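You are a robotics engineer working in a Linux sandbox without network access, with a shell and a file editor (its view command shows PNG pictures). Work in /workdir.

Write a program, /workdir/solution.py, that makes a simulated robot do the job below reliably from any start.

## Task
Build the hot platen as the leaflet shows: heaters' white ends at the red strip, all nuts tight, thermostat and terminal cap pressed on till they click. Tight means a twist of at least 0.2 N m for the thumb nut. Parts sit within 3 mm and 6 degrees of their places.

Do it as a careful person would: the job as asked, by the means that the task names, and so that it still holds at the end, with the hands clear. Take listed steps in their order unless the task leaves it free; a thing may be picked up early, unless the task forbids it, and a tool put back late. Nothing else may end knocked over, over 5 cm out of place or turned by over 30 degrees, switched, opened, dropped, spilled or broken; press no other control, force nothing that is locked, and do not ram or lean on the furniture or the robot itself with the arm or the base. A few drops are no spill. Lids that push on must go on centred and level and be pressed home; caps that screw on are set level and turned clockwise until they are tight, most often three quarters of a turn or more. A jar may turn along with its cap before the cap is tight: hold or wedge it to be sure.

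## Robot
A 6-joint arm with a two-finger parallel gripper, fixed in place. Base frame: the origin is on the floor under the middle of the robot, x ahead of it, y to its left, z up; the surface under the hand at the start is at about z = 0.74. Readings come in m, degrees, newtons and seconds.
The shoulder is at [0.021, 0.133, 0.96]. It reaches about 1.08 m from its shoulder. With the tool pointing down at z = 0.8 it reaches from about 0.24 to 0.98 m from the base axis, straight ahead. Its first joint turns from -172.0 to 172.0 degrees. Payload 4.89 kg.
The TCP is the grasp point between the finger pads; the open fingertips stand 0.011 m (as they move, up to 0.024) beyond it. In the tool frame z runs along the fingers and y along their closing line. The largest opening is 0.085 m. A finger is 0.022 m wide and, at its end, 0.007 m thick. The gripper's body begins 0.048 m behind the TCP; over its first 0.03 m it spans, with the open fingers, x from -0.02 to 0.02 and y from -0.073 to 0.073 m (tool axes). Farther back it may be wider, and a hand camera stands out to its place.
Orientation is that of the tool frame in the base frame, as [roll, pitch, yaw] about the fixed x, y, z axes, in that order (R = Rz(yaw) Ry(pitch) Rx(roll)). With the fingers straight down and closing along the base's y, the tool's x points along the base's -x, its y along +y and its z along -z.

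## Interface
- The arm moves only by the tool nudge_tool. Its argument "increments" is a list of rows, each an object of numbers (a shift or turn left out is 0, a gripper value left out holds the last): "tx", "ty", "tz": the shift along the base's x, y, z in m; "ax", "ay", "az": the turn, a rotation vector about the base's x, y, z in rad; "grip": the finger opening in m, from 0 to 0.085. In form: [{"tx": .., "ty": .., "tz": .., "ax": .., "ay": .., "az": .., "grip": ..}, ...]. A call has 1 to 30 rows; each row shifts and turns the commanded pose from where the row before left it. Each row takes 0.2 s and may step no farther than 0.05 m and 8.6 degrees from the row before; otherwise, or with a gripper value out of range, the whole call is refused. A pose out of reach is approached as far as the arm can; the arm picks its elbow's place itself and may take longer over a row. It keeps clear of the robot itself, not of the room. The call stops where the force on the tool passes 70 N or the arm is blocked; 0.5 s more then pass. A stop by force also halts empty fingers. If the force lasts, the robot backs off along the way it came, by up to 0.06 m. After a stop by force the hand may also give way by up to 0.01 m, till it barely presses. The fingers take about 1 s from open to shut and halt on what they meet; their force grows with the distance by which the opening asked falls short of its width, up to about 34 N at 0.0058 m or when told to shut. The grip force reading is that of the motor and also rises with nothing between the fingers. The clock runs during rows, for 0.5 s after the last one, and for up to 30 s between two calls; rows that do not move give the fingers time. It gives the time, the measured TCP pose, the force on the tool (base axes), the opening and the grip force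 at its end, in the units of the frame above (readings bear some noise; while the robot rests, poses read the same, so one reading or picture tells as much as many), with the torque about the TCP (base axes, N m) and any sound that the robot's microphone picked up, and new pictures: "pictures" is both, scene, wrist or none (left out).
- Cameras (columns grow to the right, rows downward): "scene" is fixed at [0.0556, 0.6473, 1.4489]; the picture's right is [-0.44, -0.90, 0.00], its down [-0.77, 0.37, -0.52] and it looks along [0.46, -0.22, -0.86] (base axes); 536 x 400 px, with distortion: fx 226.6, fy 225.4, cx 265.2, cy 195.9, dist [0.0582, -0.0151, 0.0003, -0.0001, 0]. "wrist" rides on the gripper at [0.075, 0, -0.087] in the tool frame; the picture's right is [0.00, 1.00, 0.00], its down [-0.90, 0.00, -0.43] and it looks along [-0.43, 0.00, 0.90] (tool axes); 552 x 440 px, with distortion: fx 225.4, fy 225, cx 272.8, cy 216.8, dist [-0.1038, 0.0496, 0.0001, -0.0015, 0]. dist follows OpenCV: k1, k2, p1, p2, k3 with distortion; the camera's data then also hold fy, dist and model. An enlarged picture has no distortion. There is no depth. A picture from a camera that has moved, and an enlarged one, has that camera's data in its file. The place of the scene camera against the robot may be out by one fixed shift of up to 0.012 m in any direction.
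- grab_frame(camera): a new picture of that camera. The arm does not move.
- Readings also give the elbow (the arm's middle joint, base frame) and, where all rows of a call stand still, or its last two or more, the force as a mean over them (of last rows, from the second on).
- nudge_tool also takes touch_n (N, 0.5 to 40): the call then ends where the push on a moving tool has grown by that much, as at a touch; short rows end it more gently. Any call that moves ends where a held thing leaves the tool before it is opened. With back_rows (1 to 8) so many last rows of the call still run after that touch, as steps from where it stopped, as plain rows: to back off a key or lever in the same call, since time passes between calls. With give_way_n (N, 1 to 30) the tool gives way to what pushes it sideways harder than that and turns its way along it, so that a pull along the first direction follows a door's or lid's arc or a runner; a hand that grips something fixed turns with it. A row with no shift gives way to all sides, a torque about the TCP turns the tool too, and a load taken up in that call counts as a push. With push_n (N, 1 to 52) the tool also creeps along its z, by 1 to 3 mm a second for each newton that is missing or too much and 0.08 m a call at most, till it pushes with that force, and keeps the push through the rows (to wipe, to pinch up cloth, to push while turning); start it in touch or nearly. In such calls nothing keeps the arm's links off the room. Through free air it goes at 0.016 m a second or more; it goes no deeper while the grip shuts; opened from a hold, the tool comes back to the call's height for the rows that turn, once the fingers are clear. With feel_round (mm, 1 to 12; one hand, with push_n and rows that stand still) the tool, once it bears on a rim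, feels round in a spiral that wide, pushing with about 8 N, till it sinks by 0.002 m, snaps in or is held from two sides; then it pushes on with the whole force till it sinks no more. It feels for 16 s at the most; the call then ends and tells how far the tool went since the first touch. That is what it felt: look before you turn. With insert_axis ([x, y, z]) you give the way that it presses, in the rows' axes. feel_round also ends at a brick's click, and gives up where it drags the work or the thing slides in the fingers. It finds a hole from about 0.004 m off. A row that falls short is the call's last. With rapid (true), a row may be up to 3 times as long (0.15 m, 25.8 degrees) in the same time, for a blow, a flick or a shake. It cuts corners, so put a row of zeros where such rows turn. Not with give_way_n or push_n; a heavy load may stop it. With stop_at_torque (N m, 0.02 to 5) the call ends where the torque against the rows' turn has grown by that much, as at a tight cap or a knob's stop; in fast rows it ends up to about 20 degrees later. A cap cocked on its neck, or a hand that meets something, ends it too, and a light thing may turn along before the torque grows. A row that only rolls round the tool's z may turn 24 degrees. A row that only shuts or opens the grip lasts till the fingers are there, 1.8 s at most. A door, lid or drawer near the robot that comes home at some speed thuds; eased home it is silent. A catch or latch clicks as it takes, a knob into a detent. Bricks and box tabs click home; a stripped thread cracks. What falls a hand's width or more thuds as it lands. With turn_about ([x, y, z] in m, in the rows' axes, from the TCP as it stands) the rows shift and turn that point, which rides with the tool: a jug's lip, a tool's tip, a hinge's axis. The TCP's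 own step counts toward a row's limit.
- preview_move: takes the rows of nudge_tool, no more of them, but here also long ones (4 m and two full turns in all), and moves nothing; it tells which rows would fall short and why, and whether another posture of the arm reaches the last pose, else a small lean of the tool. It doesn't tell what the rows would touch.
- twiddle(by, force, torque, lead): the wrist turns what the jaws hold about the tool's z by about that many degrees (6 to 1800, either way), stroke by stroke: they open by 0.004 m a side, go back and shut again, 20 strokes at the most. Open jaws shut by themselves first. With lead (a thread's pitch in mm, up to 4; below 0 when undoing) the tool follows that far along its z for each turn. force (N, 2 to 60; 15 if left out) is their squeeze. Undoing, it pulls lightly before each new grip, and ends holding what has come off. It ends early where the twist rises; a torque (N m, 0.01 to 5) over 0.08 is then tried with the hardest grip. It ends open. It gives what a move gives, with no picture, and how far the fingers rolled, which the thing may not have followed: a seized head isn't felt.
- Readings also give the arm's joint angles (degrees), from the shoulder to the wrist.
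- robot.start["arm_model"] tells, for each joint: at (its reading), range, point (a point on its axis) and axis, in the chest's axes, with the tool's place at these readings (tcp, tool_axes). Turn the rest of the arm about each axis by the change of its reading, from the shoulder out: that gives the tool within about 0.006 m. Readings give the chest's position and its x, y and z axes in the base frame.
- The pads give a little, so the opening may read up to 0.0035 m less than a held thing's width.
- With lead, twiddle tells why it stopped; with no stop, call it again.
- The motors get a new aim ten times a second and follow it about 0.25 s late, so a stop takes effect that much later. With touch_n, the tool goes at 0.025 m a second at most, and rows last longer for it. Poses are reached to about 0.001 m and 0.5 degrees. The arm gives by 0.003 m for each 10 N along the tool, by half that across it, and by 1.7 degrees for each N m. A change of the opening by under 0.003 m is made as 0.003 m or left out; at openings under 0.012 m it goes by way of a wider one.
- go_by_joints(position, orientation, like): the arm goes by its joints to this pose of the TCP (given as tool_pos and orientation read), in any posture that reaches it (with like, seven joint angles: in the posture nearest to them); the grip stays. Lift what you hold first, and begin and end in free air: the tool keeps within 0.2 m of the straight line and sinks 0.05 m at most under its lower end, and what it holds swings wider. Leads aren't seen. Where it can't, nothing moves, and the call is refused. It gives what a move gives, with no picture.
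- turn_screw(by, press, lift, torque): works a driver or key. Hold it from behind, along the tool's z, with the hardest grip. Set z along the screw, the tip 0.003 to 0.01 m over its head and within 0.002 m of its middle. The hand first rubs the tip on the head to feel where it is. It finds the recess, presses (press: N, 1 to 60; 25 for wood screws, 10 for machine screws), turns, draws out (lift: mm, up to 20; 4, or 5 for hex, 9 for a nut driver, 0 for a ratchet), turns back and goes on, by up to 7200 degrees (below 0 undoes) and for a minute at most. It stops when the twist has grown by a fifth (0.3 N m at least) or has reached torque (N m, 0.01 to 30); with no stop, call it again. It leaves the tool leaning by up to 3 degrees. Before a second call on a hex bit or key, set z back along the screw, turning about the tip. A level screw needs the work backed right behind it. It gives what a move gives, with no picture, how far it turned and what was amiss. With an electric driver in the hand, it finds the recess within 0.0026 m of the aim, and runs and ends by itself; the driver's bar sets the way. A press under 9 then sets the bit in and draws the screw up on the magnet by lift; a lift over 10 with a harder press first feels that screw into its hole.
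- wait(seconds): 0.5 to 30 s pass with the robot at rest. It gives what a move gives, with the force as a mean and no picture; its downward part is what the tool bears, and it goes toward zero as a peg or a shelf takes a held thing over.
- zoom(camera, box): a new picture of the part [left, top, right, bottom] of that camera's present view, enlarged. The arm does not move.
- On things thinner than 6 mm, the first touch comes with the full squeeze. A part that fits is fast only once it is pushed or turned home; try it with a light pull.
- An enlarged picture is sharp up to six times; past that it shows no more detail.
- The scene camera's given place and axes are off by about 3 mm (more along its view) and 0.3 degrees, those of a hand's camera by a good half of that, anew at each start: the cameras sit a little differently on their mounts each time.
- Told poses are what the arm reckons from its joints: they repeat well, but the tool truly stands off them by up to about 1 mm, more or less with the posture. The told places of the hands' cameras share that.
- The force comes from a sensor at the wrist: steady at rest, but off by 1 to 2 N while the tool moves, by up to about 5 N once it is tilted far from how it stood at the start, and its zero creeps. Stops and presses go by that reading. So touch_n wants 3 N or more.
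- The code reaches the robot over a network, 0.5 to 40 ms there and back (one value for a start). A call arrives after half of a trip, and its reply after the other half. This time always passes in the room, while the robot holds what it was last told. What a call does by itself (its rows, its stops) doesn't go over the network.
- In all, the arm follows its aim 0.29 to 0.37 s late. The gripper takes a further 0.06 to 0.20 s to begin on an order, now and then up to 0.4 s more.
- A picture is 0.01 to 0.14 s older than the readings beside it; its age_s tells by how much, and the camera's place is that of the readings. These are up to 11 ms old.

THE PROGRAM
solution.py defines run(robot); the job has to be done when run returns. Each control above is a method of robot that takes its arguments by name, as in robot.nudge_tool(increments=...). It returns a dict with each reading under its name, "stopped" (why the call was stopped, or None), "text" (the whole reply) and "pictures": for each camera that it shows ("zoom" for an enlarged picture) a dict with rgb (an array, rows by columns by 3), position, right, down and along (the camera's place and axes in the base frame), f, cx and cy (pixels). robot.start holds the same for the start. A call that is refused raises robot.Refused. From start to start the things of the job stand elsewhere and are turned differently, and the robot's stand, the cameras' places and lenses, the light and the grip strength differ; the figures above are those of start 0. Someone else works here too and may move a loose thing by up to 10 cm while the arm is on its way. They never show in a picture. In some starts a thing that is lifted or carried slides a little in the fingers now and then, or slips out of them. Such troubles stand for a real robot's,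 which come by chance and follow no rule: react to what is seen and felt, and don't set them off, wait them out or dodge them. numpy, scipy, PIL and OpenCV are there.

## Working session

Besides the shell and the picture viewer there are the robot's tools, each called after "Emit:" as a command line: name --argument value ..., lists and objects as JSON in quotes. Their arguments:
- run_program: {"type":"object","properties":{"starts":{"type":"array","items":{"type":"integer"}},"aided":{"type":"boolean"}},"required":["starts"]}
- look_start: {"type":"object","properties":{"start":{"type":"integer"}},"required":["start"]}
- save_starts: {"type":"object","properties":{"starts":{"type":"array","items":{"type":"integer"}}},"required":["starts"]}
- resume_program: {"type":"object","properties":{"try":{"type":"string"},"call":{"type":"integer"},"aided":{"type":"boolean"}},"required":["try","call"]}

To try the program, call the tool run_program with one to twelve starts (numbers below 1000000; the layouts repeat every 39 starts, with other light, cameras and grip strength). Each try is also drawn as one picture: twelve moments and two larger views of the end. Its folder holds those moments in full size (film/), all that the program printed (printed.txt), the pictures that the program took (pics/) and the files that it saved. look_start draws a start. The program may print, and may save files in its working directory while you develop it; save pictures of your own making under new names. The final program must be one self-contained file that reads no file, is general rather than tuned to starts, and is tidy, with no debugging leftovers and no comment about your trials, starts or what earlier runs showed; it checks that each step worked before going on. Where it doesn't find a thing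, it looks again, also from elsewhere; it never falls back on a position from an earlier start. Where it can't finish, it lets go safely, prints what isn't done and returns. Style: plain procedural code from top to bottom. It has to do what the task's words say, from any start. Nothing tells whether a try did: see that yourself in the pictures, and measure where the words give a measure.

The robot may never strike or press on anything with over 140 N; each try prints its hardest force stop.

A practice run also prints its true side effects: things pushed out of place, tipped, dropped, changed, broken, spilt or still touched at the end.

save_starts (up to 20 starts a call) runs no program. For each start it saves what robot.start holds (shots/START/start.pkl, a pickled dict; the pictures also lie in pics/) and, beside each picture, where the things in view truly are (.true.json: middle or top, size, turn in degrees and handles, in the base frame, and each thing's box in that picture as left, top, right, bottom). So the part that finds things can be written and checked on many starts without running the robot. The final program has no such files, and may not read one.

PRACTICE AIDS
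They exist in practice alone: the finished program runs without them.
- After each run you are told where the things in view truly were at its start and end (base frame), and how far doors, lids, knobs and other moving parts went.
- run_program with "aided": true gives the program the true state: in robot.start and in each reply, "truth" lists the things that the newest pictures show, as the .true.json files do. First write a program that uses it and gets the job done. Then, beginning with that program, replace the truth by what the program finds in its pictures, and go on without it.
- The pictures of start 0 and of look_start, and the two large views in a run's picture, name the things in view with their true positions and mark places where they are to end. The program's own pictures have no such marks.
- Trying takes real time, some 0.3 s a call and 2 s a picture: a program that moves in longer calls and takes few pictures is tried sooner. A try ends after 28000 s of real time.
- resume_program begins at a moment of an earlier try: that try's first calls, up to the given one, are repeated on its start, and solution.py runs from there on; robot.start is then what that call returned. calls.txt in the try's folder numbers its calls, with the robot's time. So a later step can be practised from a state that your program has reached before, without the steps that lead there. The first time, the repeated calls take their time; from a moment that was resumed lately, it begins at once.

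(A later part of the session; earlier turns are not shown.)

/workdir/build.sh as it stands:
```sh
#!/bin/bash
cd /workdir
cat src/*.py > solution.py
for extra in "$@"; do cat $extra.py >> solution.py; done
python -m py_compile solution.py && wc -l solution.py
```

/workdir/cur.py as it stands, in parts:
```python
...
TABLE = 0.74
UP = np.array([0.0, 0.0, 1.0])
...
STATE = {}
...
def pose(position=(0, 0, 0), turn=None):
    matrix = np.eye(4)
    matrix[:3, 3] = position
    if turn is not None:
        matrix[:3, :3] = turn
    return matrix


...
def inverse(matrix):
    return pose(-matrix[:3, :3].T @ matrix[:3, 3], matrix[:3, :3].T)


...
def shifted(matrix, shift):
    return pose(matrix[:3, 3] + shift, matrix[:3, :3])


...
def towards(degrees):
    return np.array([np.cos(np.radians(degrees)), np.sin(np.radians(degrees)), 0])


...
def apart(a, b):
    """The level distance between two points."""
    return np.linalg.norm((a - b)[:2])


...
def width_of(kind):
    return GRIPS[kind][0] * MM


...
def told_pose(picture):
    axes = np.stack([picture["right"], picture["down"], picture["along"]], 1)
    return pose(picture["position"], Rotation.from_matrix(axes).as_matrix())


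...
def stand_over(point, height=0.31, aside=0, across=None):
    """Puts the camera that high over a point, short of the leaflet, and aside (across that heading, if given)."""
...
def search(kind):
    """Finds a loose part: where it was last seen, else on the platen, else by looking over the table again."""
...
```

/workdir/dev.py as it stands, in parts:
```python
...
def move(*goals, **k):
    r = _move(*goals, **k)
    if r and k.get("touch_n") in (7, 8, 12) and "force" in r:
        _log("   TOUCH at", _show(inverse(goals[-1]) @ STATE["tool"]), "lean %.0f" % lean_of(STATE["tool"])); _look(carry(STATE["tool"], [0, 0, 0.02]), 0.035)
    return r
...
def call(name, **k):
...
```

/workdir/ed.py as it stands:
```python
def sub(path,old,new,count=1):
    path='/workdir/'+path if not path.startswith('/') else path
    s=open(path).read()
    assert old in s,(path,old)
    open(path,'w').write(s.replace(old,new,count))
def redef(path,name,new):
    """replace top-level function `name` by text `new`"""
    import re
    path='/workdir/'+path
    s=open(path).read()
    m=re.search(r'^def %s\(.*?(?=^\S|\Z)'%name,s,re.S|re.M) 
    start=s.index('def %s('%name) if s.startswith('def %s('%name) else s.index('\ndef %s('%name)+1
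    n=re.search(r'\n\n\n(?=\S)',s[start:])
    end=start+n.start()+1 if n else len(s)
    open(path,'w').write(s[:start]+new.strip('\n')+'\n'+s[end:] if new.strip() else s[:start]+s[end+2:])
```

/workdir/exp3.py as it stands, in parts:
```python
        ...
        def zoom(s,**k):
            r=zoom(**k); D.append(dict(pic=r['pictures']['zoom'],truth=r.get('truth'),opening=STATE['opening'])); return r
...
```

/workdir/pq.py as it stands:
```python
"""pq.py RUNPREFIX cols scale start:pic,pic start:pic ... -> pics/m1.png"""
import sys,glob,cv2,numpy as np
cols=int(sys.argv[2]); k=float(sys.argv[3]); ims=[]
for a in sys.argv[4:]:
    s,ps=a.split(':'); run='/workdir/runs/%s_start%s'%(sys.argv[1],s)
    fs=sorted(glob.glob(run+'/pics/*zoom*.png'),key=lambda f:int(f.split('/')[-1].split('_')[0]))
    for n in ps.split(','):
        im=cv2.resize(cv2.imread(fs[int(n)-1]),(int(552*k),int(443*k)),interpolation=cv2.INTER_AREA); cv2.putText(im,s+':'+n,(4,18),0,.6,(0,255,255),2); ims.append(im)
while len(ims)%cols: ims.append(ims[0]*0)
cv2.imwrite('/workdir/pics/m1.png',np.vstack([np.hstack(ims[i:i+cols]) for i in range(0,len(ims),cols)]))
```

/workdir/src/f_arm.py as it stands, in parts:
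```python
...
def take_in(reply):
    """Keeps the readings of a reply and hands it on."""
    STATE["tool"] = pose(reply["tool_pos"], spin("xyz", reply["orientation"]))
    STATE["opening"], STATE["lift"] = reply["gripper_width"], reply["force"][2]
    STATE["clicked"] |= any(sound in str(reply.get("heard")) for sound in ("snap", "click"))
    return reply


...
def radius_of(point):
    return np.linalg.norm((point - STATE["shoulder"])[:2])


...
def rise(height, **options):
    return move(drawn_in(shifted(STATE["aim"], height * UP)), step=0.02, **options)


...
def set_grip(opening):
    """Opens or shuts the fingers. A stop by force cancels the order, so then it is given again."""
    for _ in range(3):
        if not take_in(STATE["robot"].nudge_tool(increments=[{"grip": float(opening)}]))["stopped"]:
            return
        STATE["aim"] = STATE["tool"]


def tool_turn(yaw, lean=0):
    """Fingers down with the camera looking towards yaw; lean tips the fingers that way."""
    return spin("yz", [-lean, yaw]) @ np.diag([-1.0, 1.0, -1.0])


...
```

```bash
cd /workdir && python pq.py 054 5 0.57 24:111,112,113,114,115 60:176,178,180,182,184
```

```text
(no output)
```

View /workdir/pics/m1.png

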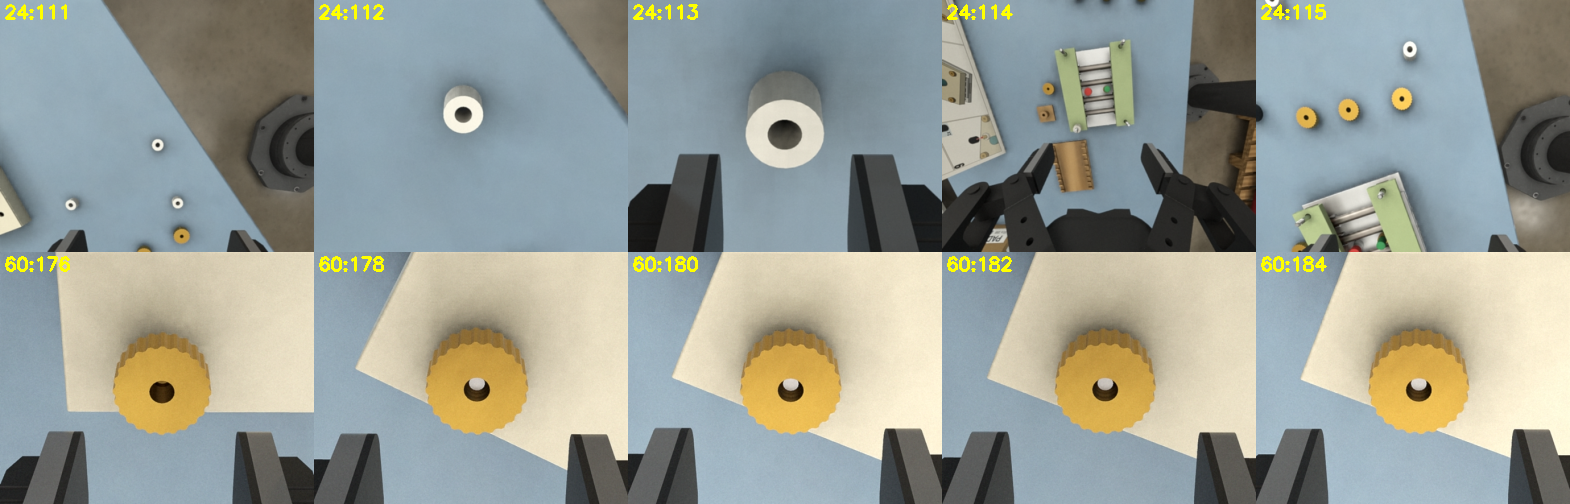

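```bash
cd /workdir && python - <<'E'
import glob,re,numpy as np
nums=lambda x:np.array([float(v) for v in re.findall(r'-?\d+\.?\d*',x)])
tight=[];loose=[];nrun=0;out=[]
for f in sorted(glob.glob('/workdir/runs/0*/log.txt')):
    L=open(f).read().splitlines()
    if any('FORCED' in l for l in L) or not any('calibrate [' in l for l in L): continue
    nrun+=1; goal=np.zeros(3);kind=None;pend=None
    c=np.sqrt(.5); loc=lambda p:np.round(np.array([[c,-c],[c,c]])@(p[:2]-B[:2])).astype(int)
    for l in L+['END']:
        m=re.search(r'offset_in_seat nut \S+ (0|0.003) -> \[([^\]]*)',l)
        if m and f>'/workdir/runs/040': (tight if m[1]=='0' else loose).append(nums(m[2])[2])
        if 'calibrate [' in l: B=nums(l.split('[')[1])
        if '> add_part' in l and '[' in l:
            k=l.split('add_part ')[1].split()[0]; Q=nums(l.split('[')[1].split(']')[0])
            if pend is not None and k in ('nut','spacer','cap','sensor','thermostat'):
                tl=np.degrees(np.arccos(np.cos(np.radians(Q[3]))*np.cos(np.radians(Q[4]))))
                out.append('%s %s from%s slip%s h%d ->%s d%d t%d %s'%(f.split('/')[-2].replace('_start','/'),k[:4],loc(P),loc(pend),pend[2]-770,loc(Q),np.linalg.norm(Q[:2]-pend[:2]),tl,'THUD%d'%thud if thud else ''))
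            pend=None; P=Q; thud=0
        if 'thud' in l: thud=l.count('thud')
        if 'line_up  ->' in l and 'None' not in l: goal=nums(l.split('[')[2].split(']')[0])[:3]
        if 'left the' in l and '. nudge' in l: pend=goal+nums(l.split('[')[1].split(']')[0])
print(nrun,'runs'); print('\n'.join(re.sub(' +',' ',o) for o in out))
print('tight',len(tight),np.percentile(tight,[0,5,50,95,99,100]),'loose',np.percentile(loose,[0,1,5,50,95,100]))
E
```

```text
96 runs
018/10 nut from[156 47] slip[156 46] h29 ->[165 45] d9 t89 
018/14 spac from[211 67] slip[161 61] h94 ->[159 22] d38 t0 
018/3 nut from[ 104 -106] slip[ 105 -106] h30 ->[ 105 -105] d0 t0 
019/0 spac from[131 164] slip[132 164] h27 ->[131 162] d1 t0 
019/15 spac from[118 101] slip[119 101] h27 ->[121 103] d3 t0 
019/2 cap from[ 315 -108] slip[102 4] h107 ->[190 -71] d115 t90 THUD1
019/9 nut from[243 23] slip[243 23] h30 ->[278 9] d37 t179 
042/78 nut from[ 137 -158] slip[ 136 -158] h29 ->[ 137 -157] d1 t0 
045/119 spac from[-148 185] slip[-111 185] h95 ->[-99 222] d38 t86 THUD1
045/130 nut from[120 77] slip[91 73] h107 ->[166 23] d90 t179 
045/130 nut from[232 47] slip[258 43] h105 ->[208 -15] d76 t0 
045/86 nut from[ 230 -118] slip[ 230 -118] h30 ->[ 230 -118] d0 t0 
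046/121 ther from[270 -4] slip[50 11] h95 ->[145 3] d95 t0 THUD1
046/122 nut from[150 45] slip[150 44] h30 ->[155 45] d5 t89 
046/129 spac from[-68 195] slip[-82 150] h91 ->[-78 210] d59 t90 
046/133 nut from[212 -92] slip[128 -50] h107 ->[179 -43] d50 t0 THUD3
054/24 spac from[ 308 -167] slip[ 114 -106] h94 ->[ 220 -139] d111 t0 THUD4
054/59 nut from[ 198 -158] slip[ 199 -158] h30 ->[ 198 -158] d0 t0 
tight 277 [-1.7   -0.92   0.2    2.     2.324  2.4  ] loose [0.6   3.928 4.4   5.5   6.9   7.3  ]
```

```bash
cd /workdir && rm -rf src_v6 && cp -r src src_v6 && cat > droptest.py <<'E'

def run(robot):
    start = robot.start
    STATE.update(robot=robot, lens=start["pictures"]["wrist"], load=np.zeros((0, 3)), clicked=False, placed=[],
                 shoulder=np.add(start["chest position"], start["arm_model"]["point"][0]))
    take_in(start); STATE["aim"] = STATE["tool"]
    rng = np.random.default_rng(int(start["tool_pos"][0] * 1e4))
    names = {"thumb nut": "nut", "white spacer": "spacer", "terminal cap": "cap", "safety thermostat": "thermostat"}
    mid = np.mean([t["centre"] for t in start["truth"] if t["name"] in names], axis=0)
    def see():
        move(shifted(STATE["aim"], 0.06 * UP), pose([mid[0] - 0.04, mid[1] - 0.04, 0.99], tool_turn(135, -20)), grip=0.085)
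        robot.wait(seconds=3)
        T = robot.grab_frame(camera="wrist")["truth"]
        return [t for t in T if t["name"] in names], [t for t in T if t["name"] in ("heater plate", "platen cover")]
    T, big = see(); out = {}
    for n in range(36):
        ok = [t for t in T if t["tilt"] in (0, 180) and t["centre"][2] < 0.752 and radius_of(np.array(t["centre"])) < 0.8 and t["name"] != "safety thermostat"
              and all(apart(np.array(t["centre"]), np.array(o["centre"])) > 0.135 for o in big) and sum(apart(np.array(t["centre"]), np.array(o["centre"])) < 0.04 for o in T) == 1]
        if not ok: break
        t = ok[rng.integers(len(ok))]; kind = names[t["name"]]; c = np.array(t["centre"])
        tool = pose([c[0], c[1], TABLE + 0.028], tool_turn(135))
        move(shifted(tool, 0.1 * UP), shifted(tool, 0.03 * UP), grip=width_of(kind) + 0.008); move(tool, step=0.01); set_grip(0)
        h, step = [(0.095, 0.045), (0.095, 0.012), (0.045, 0.045), (0.045, 0.012)][n % 4]
        way = towards(135 + rng.uniform(-30, 30))
        top = pose(tool[:3, 3] + h * UP - 0.8 * step * way, tool_turn(135, rng.uniform(-20, 20)))
        move(shifted(tool, h * UP), top, step=0.02)
        rows = [{"tx": float(step * way[0]), "ty": float(step * way[1])} for _ in range(2)]
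        rows[1]["grip"] = width_of(kind) + 0.008
        call("nudge_tool", increments=rows + [{}] * 2)
        T2, _ = see()
        new = [o for o in T2 if o["name"] == t["name"] and not any(p is not t and p["name"] == o["name"] and apart(np.array(p["centre"]), np.array(o["centre"])) < 0.003 for p in T)]
        o = min(new, key=lambda o: apart(np.array(o["centre"]), c), default=None)
        out.setdefault((h, step), []).append(kind[0] + ("%d%s" % (1e3 * apart(np.array(o["centre"]), c), "L" * (o["tilt"] not in (0, 180))) if o else "GONE"))
        T = T2
    for k, v in out.items(): print(k, " ".join(v))
E
./build.sh droptest
```

```text
1859 solution.py
```

Emit:
run_program --starts '[20,25,28,30]' --aided true

```text
start 20: the program ran to its end; ended at 71 s after 35 calls; force stops 0; side effects: none; picture: runs/055_start20/film.png
truly, at the start (base frame, m): cartridge heater middle [0.404, 0.876, 0.746], turned 64.0 degrees; cartridge heater middle [0.28, 0.737, 0.752], turned -42.0 degrees; cartridge heater middle [0.399, 0.676, 0.758], turned -52.0 degrees; cartridge heater middle [0.421, 0.648, 0.758], turned -52.0 degrees; heat sensor middle [0.629, 0.342, 0.754], turned -30.0 degrees; copper clamp bar middle [0.291, 0.54, 0.745], turned 129.0 degrees; insulating block middle [0.289, 0.83, 0.746], turned 45.0 degrees; copper clamp bar middle [0.287, 0.631, 0.745], turned -52.0 degrees; insulating block middle [0.192, 0.901, 0.746], turned -179.0 degrees; platen cover middle [0.837, 0.346, 0.767], turned 95.0 degrees; white spacer middle [0.609, 0.313, 0.747], turned 78.0 degrees; white spacer middle [0.626, 0.389, 0.747], turned -143.0 degrees; white spacer middle [0.68, 0.607, 0.747], turned 84.0 degrees; white spacer middle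 [0.623, 0.477, 0.747], turned -19.0 degrees; terminal cap middle [0.587, 0.235, 0.749], turned -41.0 degrees; thumb nut middle [0.483, 0.376, 0.747], turned -170.0 degrees
truly, at the end (base frame, m): 
(0.095, 0.045) s169L
(0.095, 0.012) s163L
(0.045, 0.045) s105L
(0.045, 0.012) cGONE

start 25: the program crashed; ended at 0 s after 0 calls; force stops 0; side effects: none; picture: runs/055_start25/film.png
truly, at the start (base frame, m): cartridge heater middle [0.313, 0.754, 0.75], turned 106.0 degrees; cartridge heater middle [0.402, 0.719, 0.758], turned -42.0 degrees; cartridge heater middle [0.428, 0.695, 0.758], turned -42.0 degrees; cartridge heater middle [0.504, 0.725, 0.755], turned -41.0 degrees; heat sensor middle [0.502, 0.376, 0.754], turned -44.0 degrees; copper clamp bar middle [0.326, 0.504, 0.745], turned 82.0 degrees; insulating block middle [0.147, 0.798, 0.746], turned -136.0 degrees; copper clamp bar middle [0.37, 0.604, 0.745], turned -49.0 degrees; insulating block middle [0.392, 0.926, 0.746], turned 118.0 degrees; platen cover middle [0.786, 0.224, 0.767], turned 129.0 degrees; terminal cap middle [0.654, 0.173, 0.749], turned -84.0 degrees; thumb nut middle [0.476, 0.305, 0.747], turned -61.0 degrees; thumb nut middle [0.552, 0.241, 0.747], turned 148.0 degrees; thumb nut middle [0.677, 0.413, 0.747], turned 33.0 degrees; thumb nut middle [0.707, 0.366, 0.747], turned 45.0 degrees
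truly, at the end (base frame, m): cartridge heater middle [0.313, 0.754, 0.75], turned 106.0 degrees; cartridge heater middle [0.402, 0.719, 0.758], turned -42.0 degrees; cartridge heater middle [0.428, 0.695, 0.758], turned -42.0 degrees; cartridge heater middle [0.504, 0.725, 0.755], turned -41.0 degrees; heat sensor middle [0.502, 0.376, 0.754], turned -44.0 degrees; copper clamp bar middle [0.326, 0.504, 0.745], turned 82.0 degrees; insulating block middle [0.147, 0.798, 0.746], turned -136.0 degrees; copper clamp bar middle [0.37, 0.604, 0.745], turned -49.0 degrees; insulating block middle [0.392, 0.926, 0.746], turned 118.0 degrees; platen cover middle [0.786, 0.224, 0.767], turned 129.0 degrees; terminal cap middle [0.654, 0.173, 0.749], turned -84.0 degrees; thumb nut middle [0.476, 0.305, 0.747], turned -61.0 degrees; thumb nut middle [0.552, 0.241, 0.747], turned 148.0 degrees; thumb nut middle [0.677, 0.413, 0.747], turned 33.0 degrees; thumb nut middle [0.707, 0.366, 0.747], turned 45.0 degrees
Traceback (most recent call last):
  File "solution.py", line 1831, in run
    rng = np.random.default_rng(int(start["tool_pos"][0] * 1e4))
  File "numpy/random/_generator.pyx", line 5082, in numpy.random._generator.default_rng
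  File "numpy/random/_pcg64.pyx", line 123, in numpy.random._pcg64.PCG64.__init__
  File "numpy/random/bit_generator.pyx", line 535, in numpy.random.bit_generator.BitGenerator.__init__
  File "numpy/random/bit_generator.pyx", line 315, in numpy.random.bit_generator.SeedSequence.__init__
  File "numpy/random/bit_generator.pyx", line 389, in numpy.random.bit_generator.SeedSequence.get_assembled_entropy
  File "numpy/random/bit_generator.pyx", line 140, in numpy.random.bit_generator._coerce_to_uint32_array
  File "numpy/random/bit_generator.pyx", line 70, in numpy.random.bit_generator._int_to_uint32_array
ValueError: expected non-negative integer

start 28: the program crashed; ended at 0 s after 0 calls; force stops 0; side effects: none; picture: runs/055_start28/film.png
truly, at the start (base frame, m): cartridge heater middle [0.287, 0.758, 0.758], turned -116.0 degrees; cartridge heater middle [0.358, 0.684, 0.758], turned -56.0 degrees; cartridge heater middle [0.378, 0.654, 0.758], turned -56.0 degrees; cartridge heater middle [0.398, 0.624, 0.758], turned -56.0 degrees; heat sensor middle [0.58, 0.595, 0.754], turned 111.0 degrees; copper clamp bar middle [0.145, 0.649, 0.745], turned 48.0 degrees; insulating block middle [0.274, 0.774, 0.746], turned 34.0 degrees; copper clamp bar middle [0.233, 0.542, 0.745], turned -68.0 degrees; insulating block middle [0.114, 0.813, 0.746], turned 4.0 degrees; platen cover middle [0.797, 0.241, 0.767], turned 154.0 degrees; white spacer middle [0.568, 0.53, 0.747], turned 37.0 degrees; white spacer middle [0.514, 0.681, 0.747], turned 179.0 degrees; white spacer middle [0.534, 0.395, 0.747], turned 174.0 degrees; white spacer middle [0.42, 0.339, 0.747], turned -24.0 degrees; safety thermostat middle [0.664, 0.547, 0.749],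 turned -115.0 degrees; terminal cap middle [0.541, 0.33, 0.749], turned 82.0 degrees
truly, at the end (base frame, m): cartridge heater middle [0.287, 0.758, 0.758], turned -116.0 degrees; cartridge heater middle [0.358, 0.684, 0.758], turned -56.0 degrees; cartridge heater middle [0.378, 0.654, 0.758], turned -56.0 degrees; cartridge heater middle [0.398, 0.624, 0.758], turned -56.0 degrees; heat sensor middle [0.58, 0.595, 0.754], turned 111.0 degrees; copper clamp bar middle [0.145, 0.649, 0.745], turned 48.0 degrees; insulating block middle [0.274, 0.774, 0.746], turned 34.0 degrees; copper clamp bar middle [0.233, 0.542, 0.745], turned -68.0 degrees; insulating block middle [0.114, 0.813, 0.746], turned 4.0 degrees; platen cover middle [0.797, 0.241, 0.767], turned 154.0 degrees; white spacer middle [0.568, 0.53, 0.747], turned 37.0 degrees; white spacer middle [0.514, 0.681, 0.747], turned 179.0 degrees; white spacer middle [0.534, 0.395, 0.747], turned 174.0 degrees; white spacer middle [0.42, 0.339, 0.747], turned -24.0 degrees; safety thermostat middle [0.664, 0.547, 0.749], turned -115.0 degrees; terminal cap middle [0.541, 0.33, 0.749], turned 82.0 degrees
Traceback (most recent call last):
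  File "solution.py", line 1831, in run
    rng = np.random.default_rng(int(start["tool_pos"][0] * 1e4))
  File "numpy/random/_generator.pyx", line 5082, in numpy.random._generator.default_rng
  File "numpy/random/_pcg64.pyx", line 123, in numpy.random._pcg64.PCG64.__init__
  File "numpy/random/bit_generator.pyx", line 535, in numpy.random.bit_generator.BitGenerator.__init__
  File "numpy/random/bit_generator.pyx", line 315, in numpy.random.bit_generator.SeedSequence.__init__
  File "numpy/random/bit_generator.pyx", line 389, in numpy.random.bit_generator.SeedSequence.get_assembled_entropy
  File "numpy/random/bit_generator.pyx", line 140, in numpy.random.bit_generator._coerce_to_uint32_array
  File "numpy/random/bit_generator.pyx", line 70, in numpy.random.bit_generator._int_to_uint32_array
ValueError: expected non-negative integer

start 30: the program ran to its end; ended at 86 s after 43 calls; force stops 0; side effects: none; picture: runs/055_start30/film.png
truly, at the start (base frame, m): cartridge heater middle [0.427, 0.726, 0.758], turned -51.0 degrees; cartridge heater middle [0.45, 0.698, 0.758], turned -51.0 degrees; cartridge heater middle [0.473, 0.671, 0.758], turned -51.0 degrees; cartridge heater middle [0.496, 0.643, 0.758], turned -51.0 degrees; heat sensor middle [0.585, 0.679, 0.754], turned -33.0 degrees; copper clamp bar middle [0.373, 0.589, 0.745], turned 142.0 degrees; insulating block middle [0.364, 0.794, 0.746], turned 36.0 degrees; copper clamp bar middle [0.322, 0.494, 0.745], turned -27.0 degrees; insulating block middle [0.245, 0.643, 0.746], turned 50.0 degrees; platen cover middle [0.84, 0.243, 0.767], turned 47.0 degrees; white spacer middle [0.818, 0.41, 0.747], turned -150.0 degrees; white spacer middle [0.398, 0.401, 0.747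], turned -12.0 degrees; white spacer middle [0.656, 0.305, 0.747], turned 36.0 degrees; safety thermostat middle [0.724, 0.446, 0.749], turned 101.0 degrees; terminal cap middle [0.663, 0.13, 0.749], turned -102.0 degrees; thumb nut middle [0.533, 0.27, 0.747], turned 139.0 degrees
truly, at the end (base frame, m): 
(0.095, 0.045) c138L nGONE
(0.095, 0.012) s78
(0.045, 0.045) s65L
(0.045, 0.012) s2
```

```bash
cd /workdir && python - <<'E'
from ed import *
sub('droptest.py','int(start["tool_pos"][0] * 1e4)','abs(int(start["tool_pos"][0] * 1e4))')
sub('droptest.py','''    mid = np.mean([t["centre"] for t in start["truth"] if t["name"] in names], axis=0)
''','''    STATE.update(mount=inverse(STATE["tool"]) @ told_pose(STATE["lens"]), mount_error=np.zeros(6))
    rise(TABLE + 0.21 - STATE["aim"][2, 3])
''')
sub('droptest.py','''        move(shifted(STATE["aim"], 0.06 * UP), pose([mid[0] - 0.04, mid[1] - 0.04, 0.99], tool_turn(135, -20)), grip=0.085)
        robot.wait(seconds=3)
        T = robot.grab_frame(camera="wrist")["truth"]
''','''        T = []
        robot.wait(seconds=3)
        for p in ((0.56, 0.3), (0.7, 0.2), (0.72, 0.42), (0.53, 0.49)):
            stand_over(np.array([*p, TABLE]), 0.28)
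            T += [t for t in robot.zoom(camera="wrist", box=[96, 0, 456, 287])["truth"] if not any(t["name"] == o["name"] and apart(np.array(t["centre"]), np.array(o["centre"])) < 0.004 for o in T)]
''')
sub('droptest.py','rng.uniform(-20, 20)','rng.uniform(-6, 6)')
sub('droptest.py','for n in range(36):','for n in range(28):')
E
./build.sh droptest
```

```text
1862 solution.py
```

Emit:
run_program --starts '[20,25,28,30]' --aided true

```text
start 20: the program ran to its end; ended at 159 s after 94 calls; force stops 0; side effects: none; picture: runs/056_start20/film.png
truly, at the start (base frame, m): cartridge heater middle [0.404, 0.876, 0.746], turned 64.0 degrees; cartridge heater middle [0.28, 0.737, 0.752], turned -42.0 degrees; cartridge heater middle [0.399, 0.676, 0.758], turned -52.0 degrees; cartridge heater middle [0.421, 0.648, 0.758], turned -52.0 degrees; heat sensor middle [0.629, 0.342, 0.754], turned -30.0 degrees; copper clamp bar middle [0.291, 0.54, 0.745], turned 129.0 degrees; insulating block middle [0.289, 0.83, 0.746], turned 45.0 degrees; copper clamp bar middle [0.287, 0.631, 0.745], turned -52.0 degrees; insulating block middle [0.192, 0.901, 0.746], turned -179.0 degrees; platen cover middle [0.837, 0.346, 0.767], turned 95.0 degrees; white spacer middle [0.609, 0.313, 0.747], turned 78.0 degrees; white spacer middle [0.626, 0.389, 0.747], turned -143.0 degrees; white spacer middle [0.68, 0.607, 0.747], turned 84.0 degrees; white spacer middle [0.623, 0.477, 0.747], turned -19.0 degrees; terminal cap middle [0.587, 0.235, 0.749], turned -41.0 degrees; thumb nut middle [0.483, 0.376, 0.747], turned -170.0 degrees
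truly, at the end (base frame, m): cartridge heater middle [0.404, 0.876, 0.746], turned 64.0 degrees; cartridge heater middle [0.28, 0.737, 0.752], turned -42.0 degrees; cartridge heater middle [0.399, 0.676, 0.758], turned -52.0 degrees; cartridge heater middle [0.421, 0.648, 0.758], turned -52.0 degrees; heat sensor middle [0.629, 0.342, 0.754], turned -30.0 degrees; copper clamp bar middle [0.291, 0.54, 0.745], turned 129.0 degrees; insulating block middle [0.289, 0.83, 0.746], turned 45.0 degrees; copper clamp bar middle [0.287, 0.631, 0.745], turned -52.0 degrees; insulating block middle [0.192, 0.901, 0.746], turned -179.0 degrees; platen cover middle [0.837, 0.346, 0.767], turned 95.0 degrees; white spacer middle [0.715, 0.249, 0.747], turned 24.0 degrees; white spacer middle [0.498, 0.489, 0.763], turned -144.0 degrees; white spacer middle [0.68, 0.607, 0.747], turned 84.0 degrees; white spacer middle [0.613, 0.475, 0.747], turned -89.0 degrees; safety thermostat middle [0.643, 0.67, 0.749], turned 38.0 degrees; terminal cap middle [0.583, 0.243, 0.752], turned 33.0 degrees
(0.095, 0.045) s66 n116L
(0.095, 0.012) s10L s123L
(0.045, 0.045) s97L
(0.045, 0.012) c8L

start 25: the program ran to its end; ended at 224 s after 136 calls; force stops 0; side effects: none; picture: runs/056_start25/film.png
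truly, at the start (base frame, m): cartridge heater middle [0.313, 0.754, 0.75], turned 106.0 degrees; cartridge heater middle [0.402, 0.719, 0.758], turned -42.0 degrees; cartridge heater middle [0.428, 0.695, 0.758], turned -42.0 degrees; cartridge heater middle [0.504, 0.725, 0.755], turned -41.0 degrees; heat sensor middle [0.502, 0.376, 0.754], turned -44.0 degrees; copper clamp bar middle [0.326, 0.504, 0.745], turned 82.0 degrees; insulating block middle [0.147, 0.798, 0.746], turned -136.0 degrees; copper clamp bar middle [0.37, 0.604, 0.745], turned -49.0 degrees; insulating block middle [0.392, 0.926, 0.746], turned 118.0 degrees; platen cover middle [0.786, 0.224, 0.767], turned 129.0 degrees; terminal cap middle [0.654, 0.173, 0.749], turned -84.0 degrees; thumb nut middle [0.476, 0.305, 0.747], turned -61.0 degrees; thumb nut middle [0.552, 0.241, 0.747], turned 148.0 degrees; thumb nut middle [0.677, 0.413, 0.747], turned 33.0 degrees; thumb nut middle [0.707, 0.366, 0.747], turned 45.0 degrees
truly, at the end (base frame, m): cartridge heater middle [0.313, 0.754, 0.75], turned 106.0 degrees; cartridge heater middle [0.402, 0.719, 0.758], turned -42.0 degrees; cartridge heater middle [0.428, 0.695, 0.758], turned -42.0 degrees; cartridge heater middle [0.504, 0.725, 0.755], turned -41.0 degrees; heat sensor middle [0.483, 0.401, 0.747], turned 38.0 degrees; copper clamp bar middle [0.326, 0.504, 0.745], turned 82.0 degrees; insulating block middle [0.147, 0.798, 0.746], turned -136.0 degrees; copper clamp bar middle [0.37, 0.604, 0.745], turned -49.0 degrees; insulating block middle [0.392, 0.926, 0.746], turned 118.0 degrees; platen cover middle [0.786, 0.224, 0.767], turned 129.0 degrees; white spacer middle [0.655, 0.501, 0.747], turned -14.0 degrees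; white spacer middle [0.478, 0.455, 0.763], turned 55.0 degrees; safety thermostat middle [0.738, 0.502, 0.749], turned 46.0 degrees; terminal cap middle [0.481, 0.349, 0.752], turned -65.0 degrees; thumb nut middle [0.468, 0.31, 0.747], turned -64.0 degrees; thumb nut middle [0.497, 0.326, 0.752], turned -101.0 degrees
(0.095, 0.045) n85 c245L s165L
(0.095, 0.012) n59L n101L
(0.045, 0.045) nGONE s45L
(0.045, 0.012) n5 s2

start 28: the program ran to its end; ended at 259 s after 151 calls; force stops 2, the hardest at 85 N; side effects: none; picture: runs/056_start28/film.png
truly, at the start (base frame, m): cartridge heater middle [0.287, 0.758, 0.758], turned -116.0 degrees; cartridge heater middle [0.358, 0.684, 0.758], turned -56.0 degrees; cartridge heater middle [0.378, 0.654, 0.758], turned -56.0 degrees; cartridge heater middle [0.398, 0.624, 0.758], turned -56.0 degrees; heat sensor middle [0.58, 0.595, 0.754], turned 111.0 degrees; copper clamp bar middle [0.145, 0.649, 0.745], turned 48.0 degrees; insulating block middle [0.274, 0.774, 0.746], turned 34.0 degrees; copper clamp bar middle [0.233, 0.542, 0.745], turned -68.0 degrees; insulating block middle [0.114, 0.813, 0.746], turned 4.0 degrees; platen cover middle [0.797, 0.241, 0.767], turned 154.0 degrees; white spacer middle [0.568, 0.53, 0.747], turned 37.0 degrees; white spacer middle [0.514, 0.681, 0.747], turned 179.0 degrees; white spacer middle [0.534, 0.395, 0.747], turned 174.0 degrees; white spacer middle [0.42, 0.339, 0.747], turned -24.0 degrees; safety thermostat middle [0.664, 0.547, 0.749], turned -115.0 degrees; terminal cap middle [0.541, 0.33, 0.749], turned 82.0 degrees
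truly, at the end (base frame, m): 
(0.095, 0.045) s50 c224 s5
(0.095, 0.012) s3 s9 sGONE
(0.045, 0.045) s11 c23
(0.045, 0.012) s13L s7

start 30: the program ran to its end; ended at 205 s after 122 calls; force stops 0; side effects: none; picture: runs/056_start30/film.png
truly, at the start (base frame, m): cartridge heater middle [0.427, 0.726, 0.758], turned -51.0 degrees; cartridge heater middle [0.45, 0.698, 0.758], turned -51.0 degrees; cartridge heater middle [0.473, 0.671, 0.758], turned -51.0 degrees; cartridge heater middle [0.496, 0.643, 0.758], turned -51.0 degrees; heat sensor middle [0.585, 0.679, 0.754], turned -33.0 degrees; copper clamp bar middle [0.373, 0.589, 0.745], turned 142.0 degrees; insulating block middle [0.364, 0.794, 0.746], turned 36.0 degrees; copper clamp bar middle [0.322, 0.494, 0.745], turned -27.0 degrees; insulating block middle [0.245, 0.643, 0.746], turned 50.0 degrees; platen cover middle [0.84, 0.243, 0.767], turned 47.0 degrees; white spacer middle [0.818, 0.41, 0.747], turned -150.0 degrees; white spacer middle [0.398, 0.401, 0.747], turned -12.0 degrees; white spacer middle [0.656, 0.305, 0.747], turned 36.0 degrees; safety thermostat middle [0.724, 0.446, 0.749], turned 101.0 degrees; terminal cap middle [0.663, 0.13, 0.749], turned -102.0 degrees; thumb nut middle [0.533, 0.27, 0.747], turned 139.0 degrees
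truly, at the end (base frame, m): 
(0.095, 0.045) c88L n34
(0.095, 0.012) s40 n51
(0.045, 0.045) s53L n52
(0.045, 0.012) s76L nGONE
```

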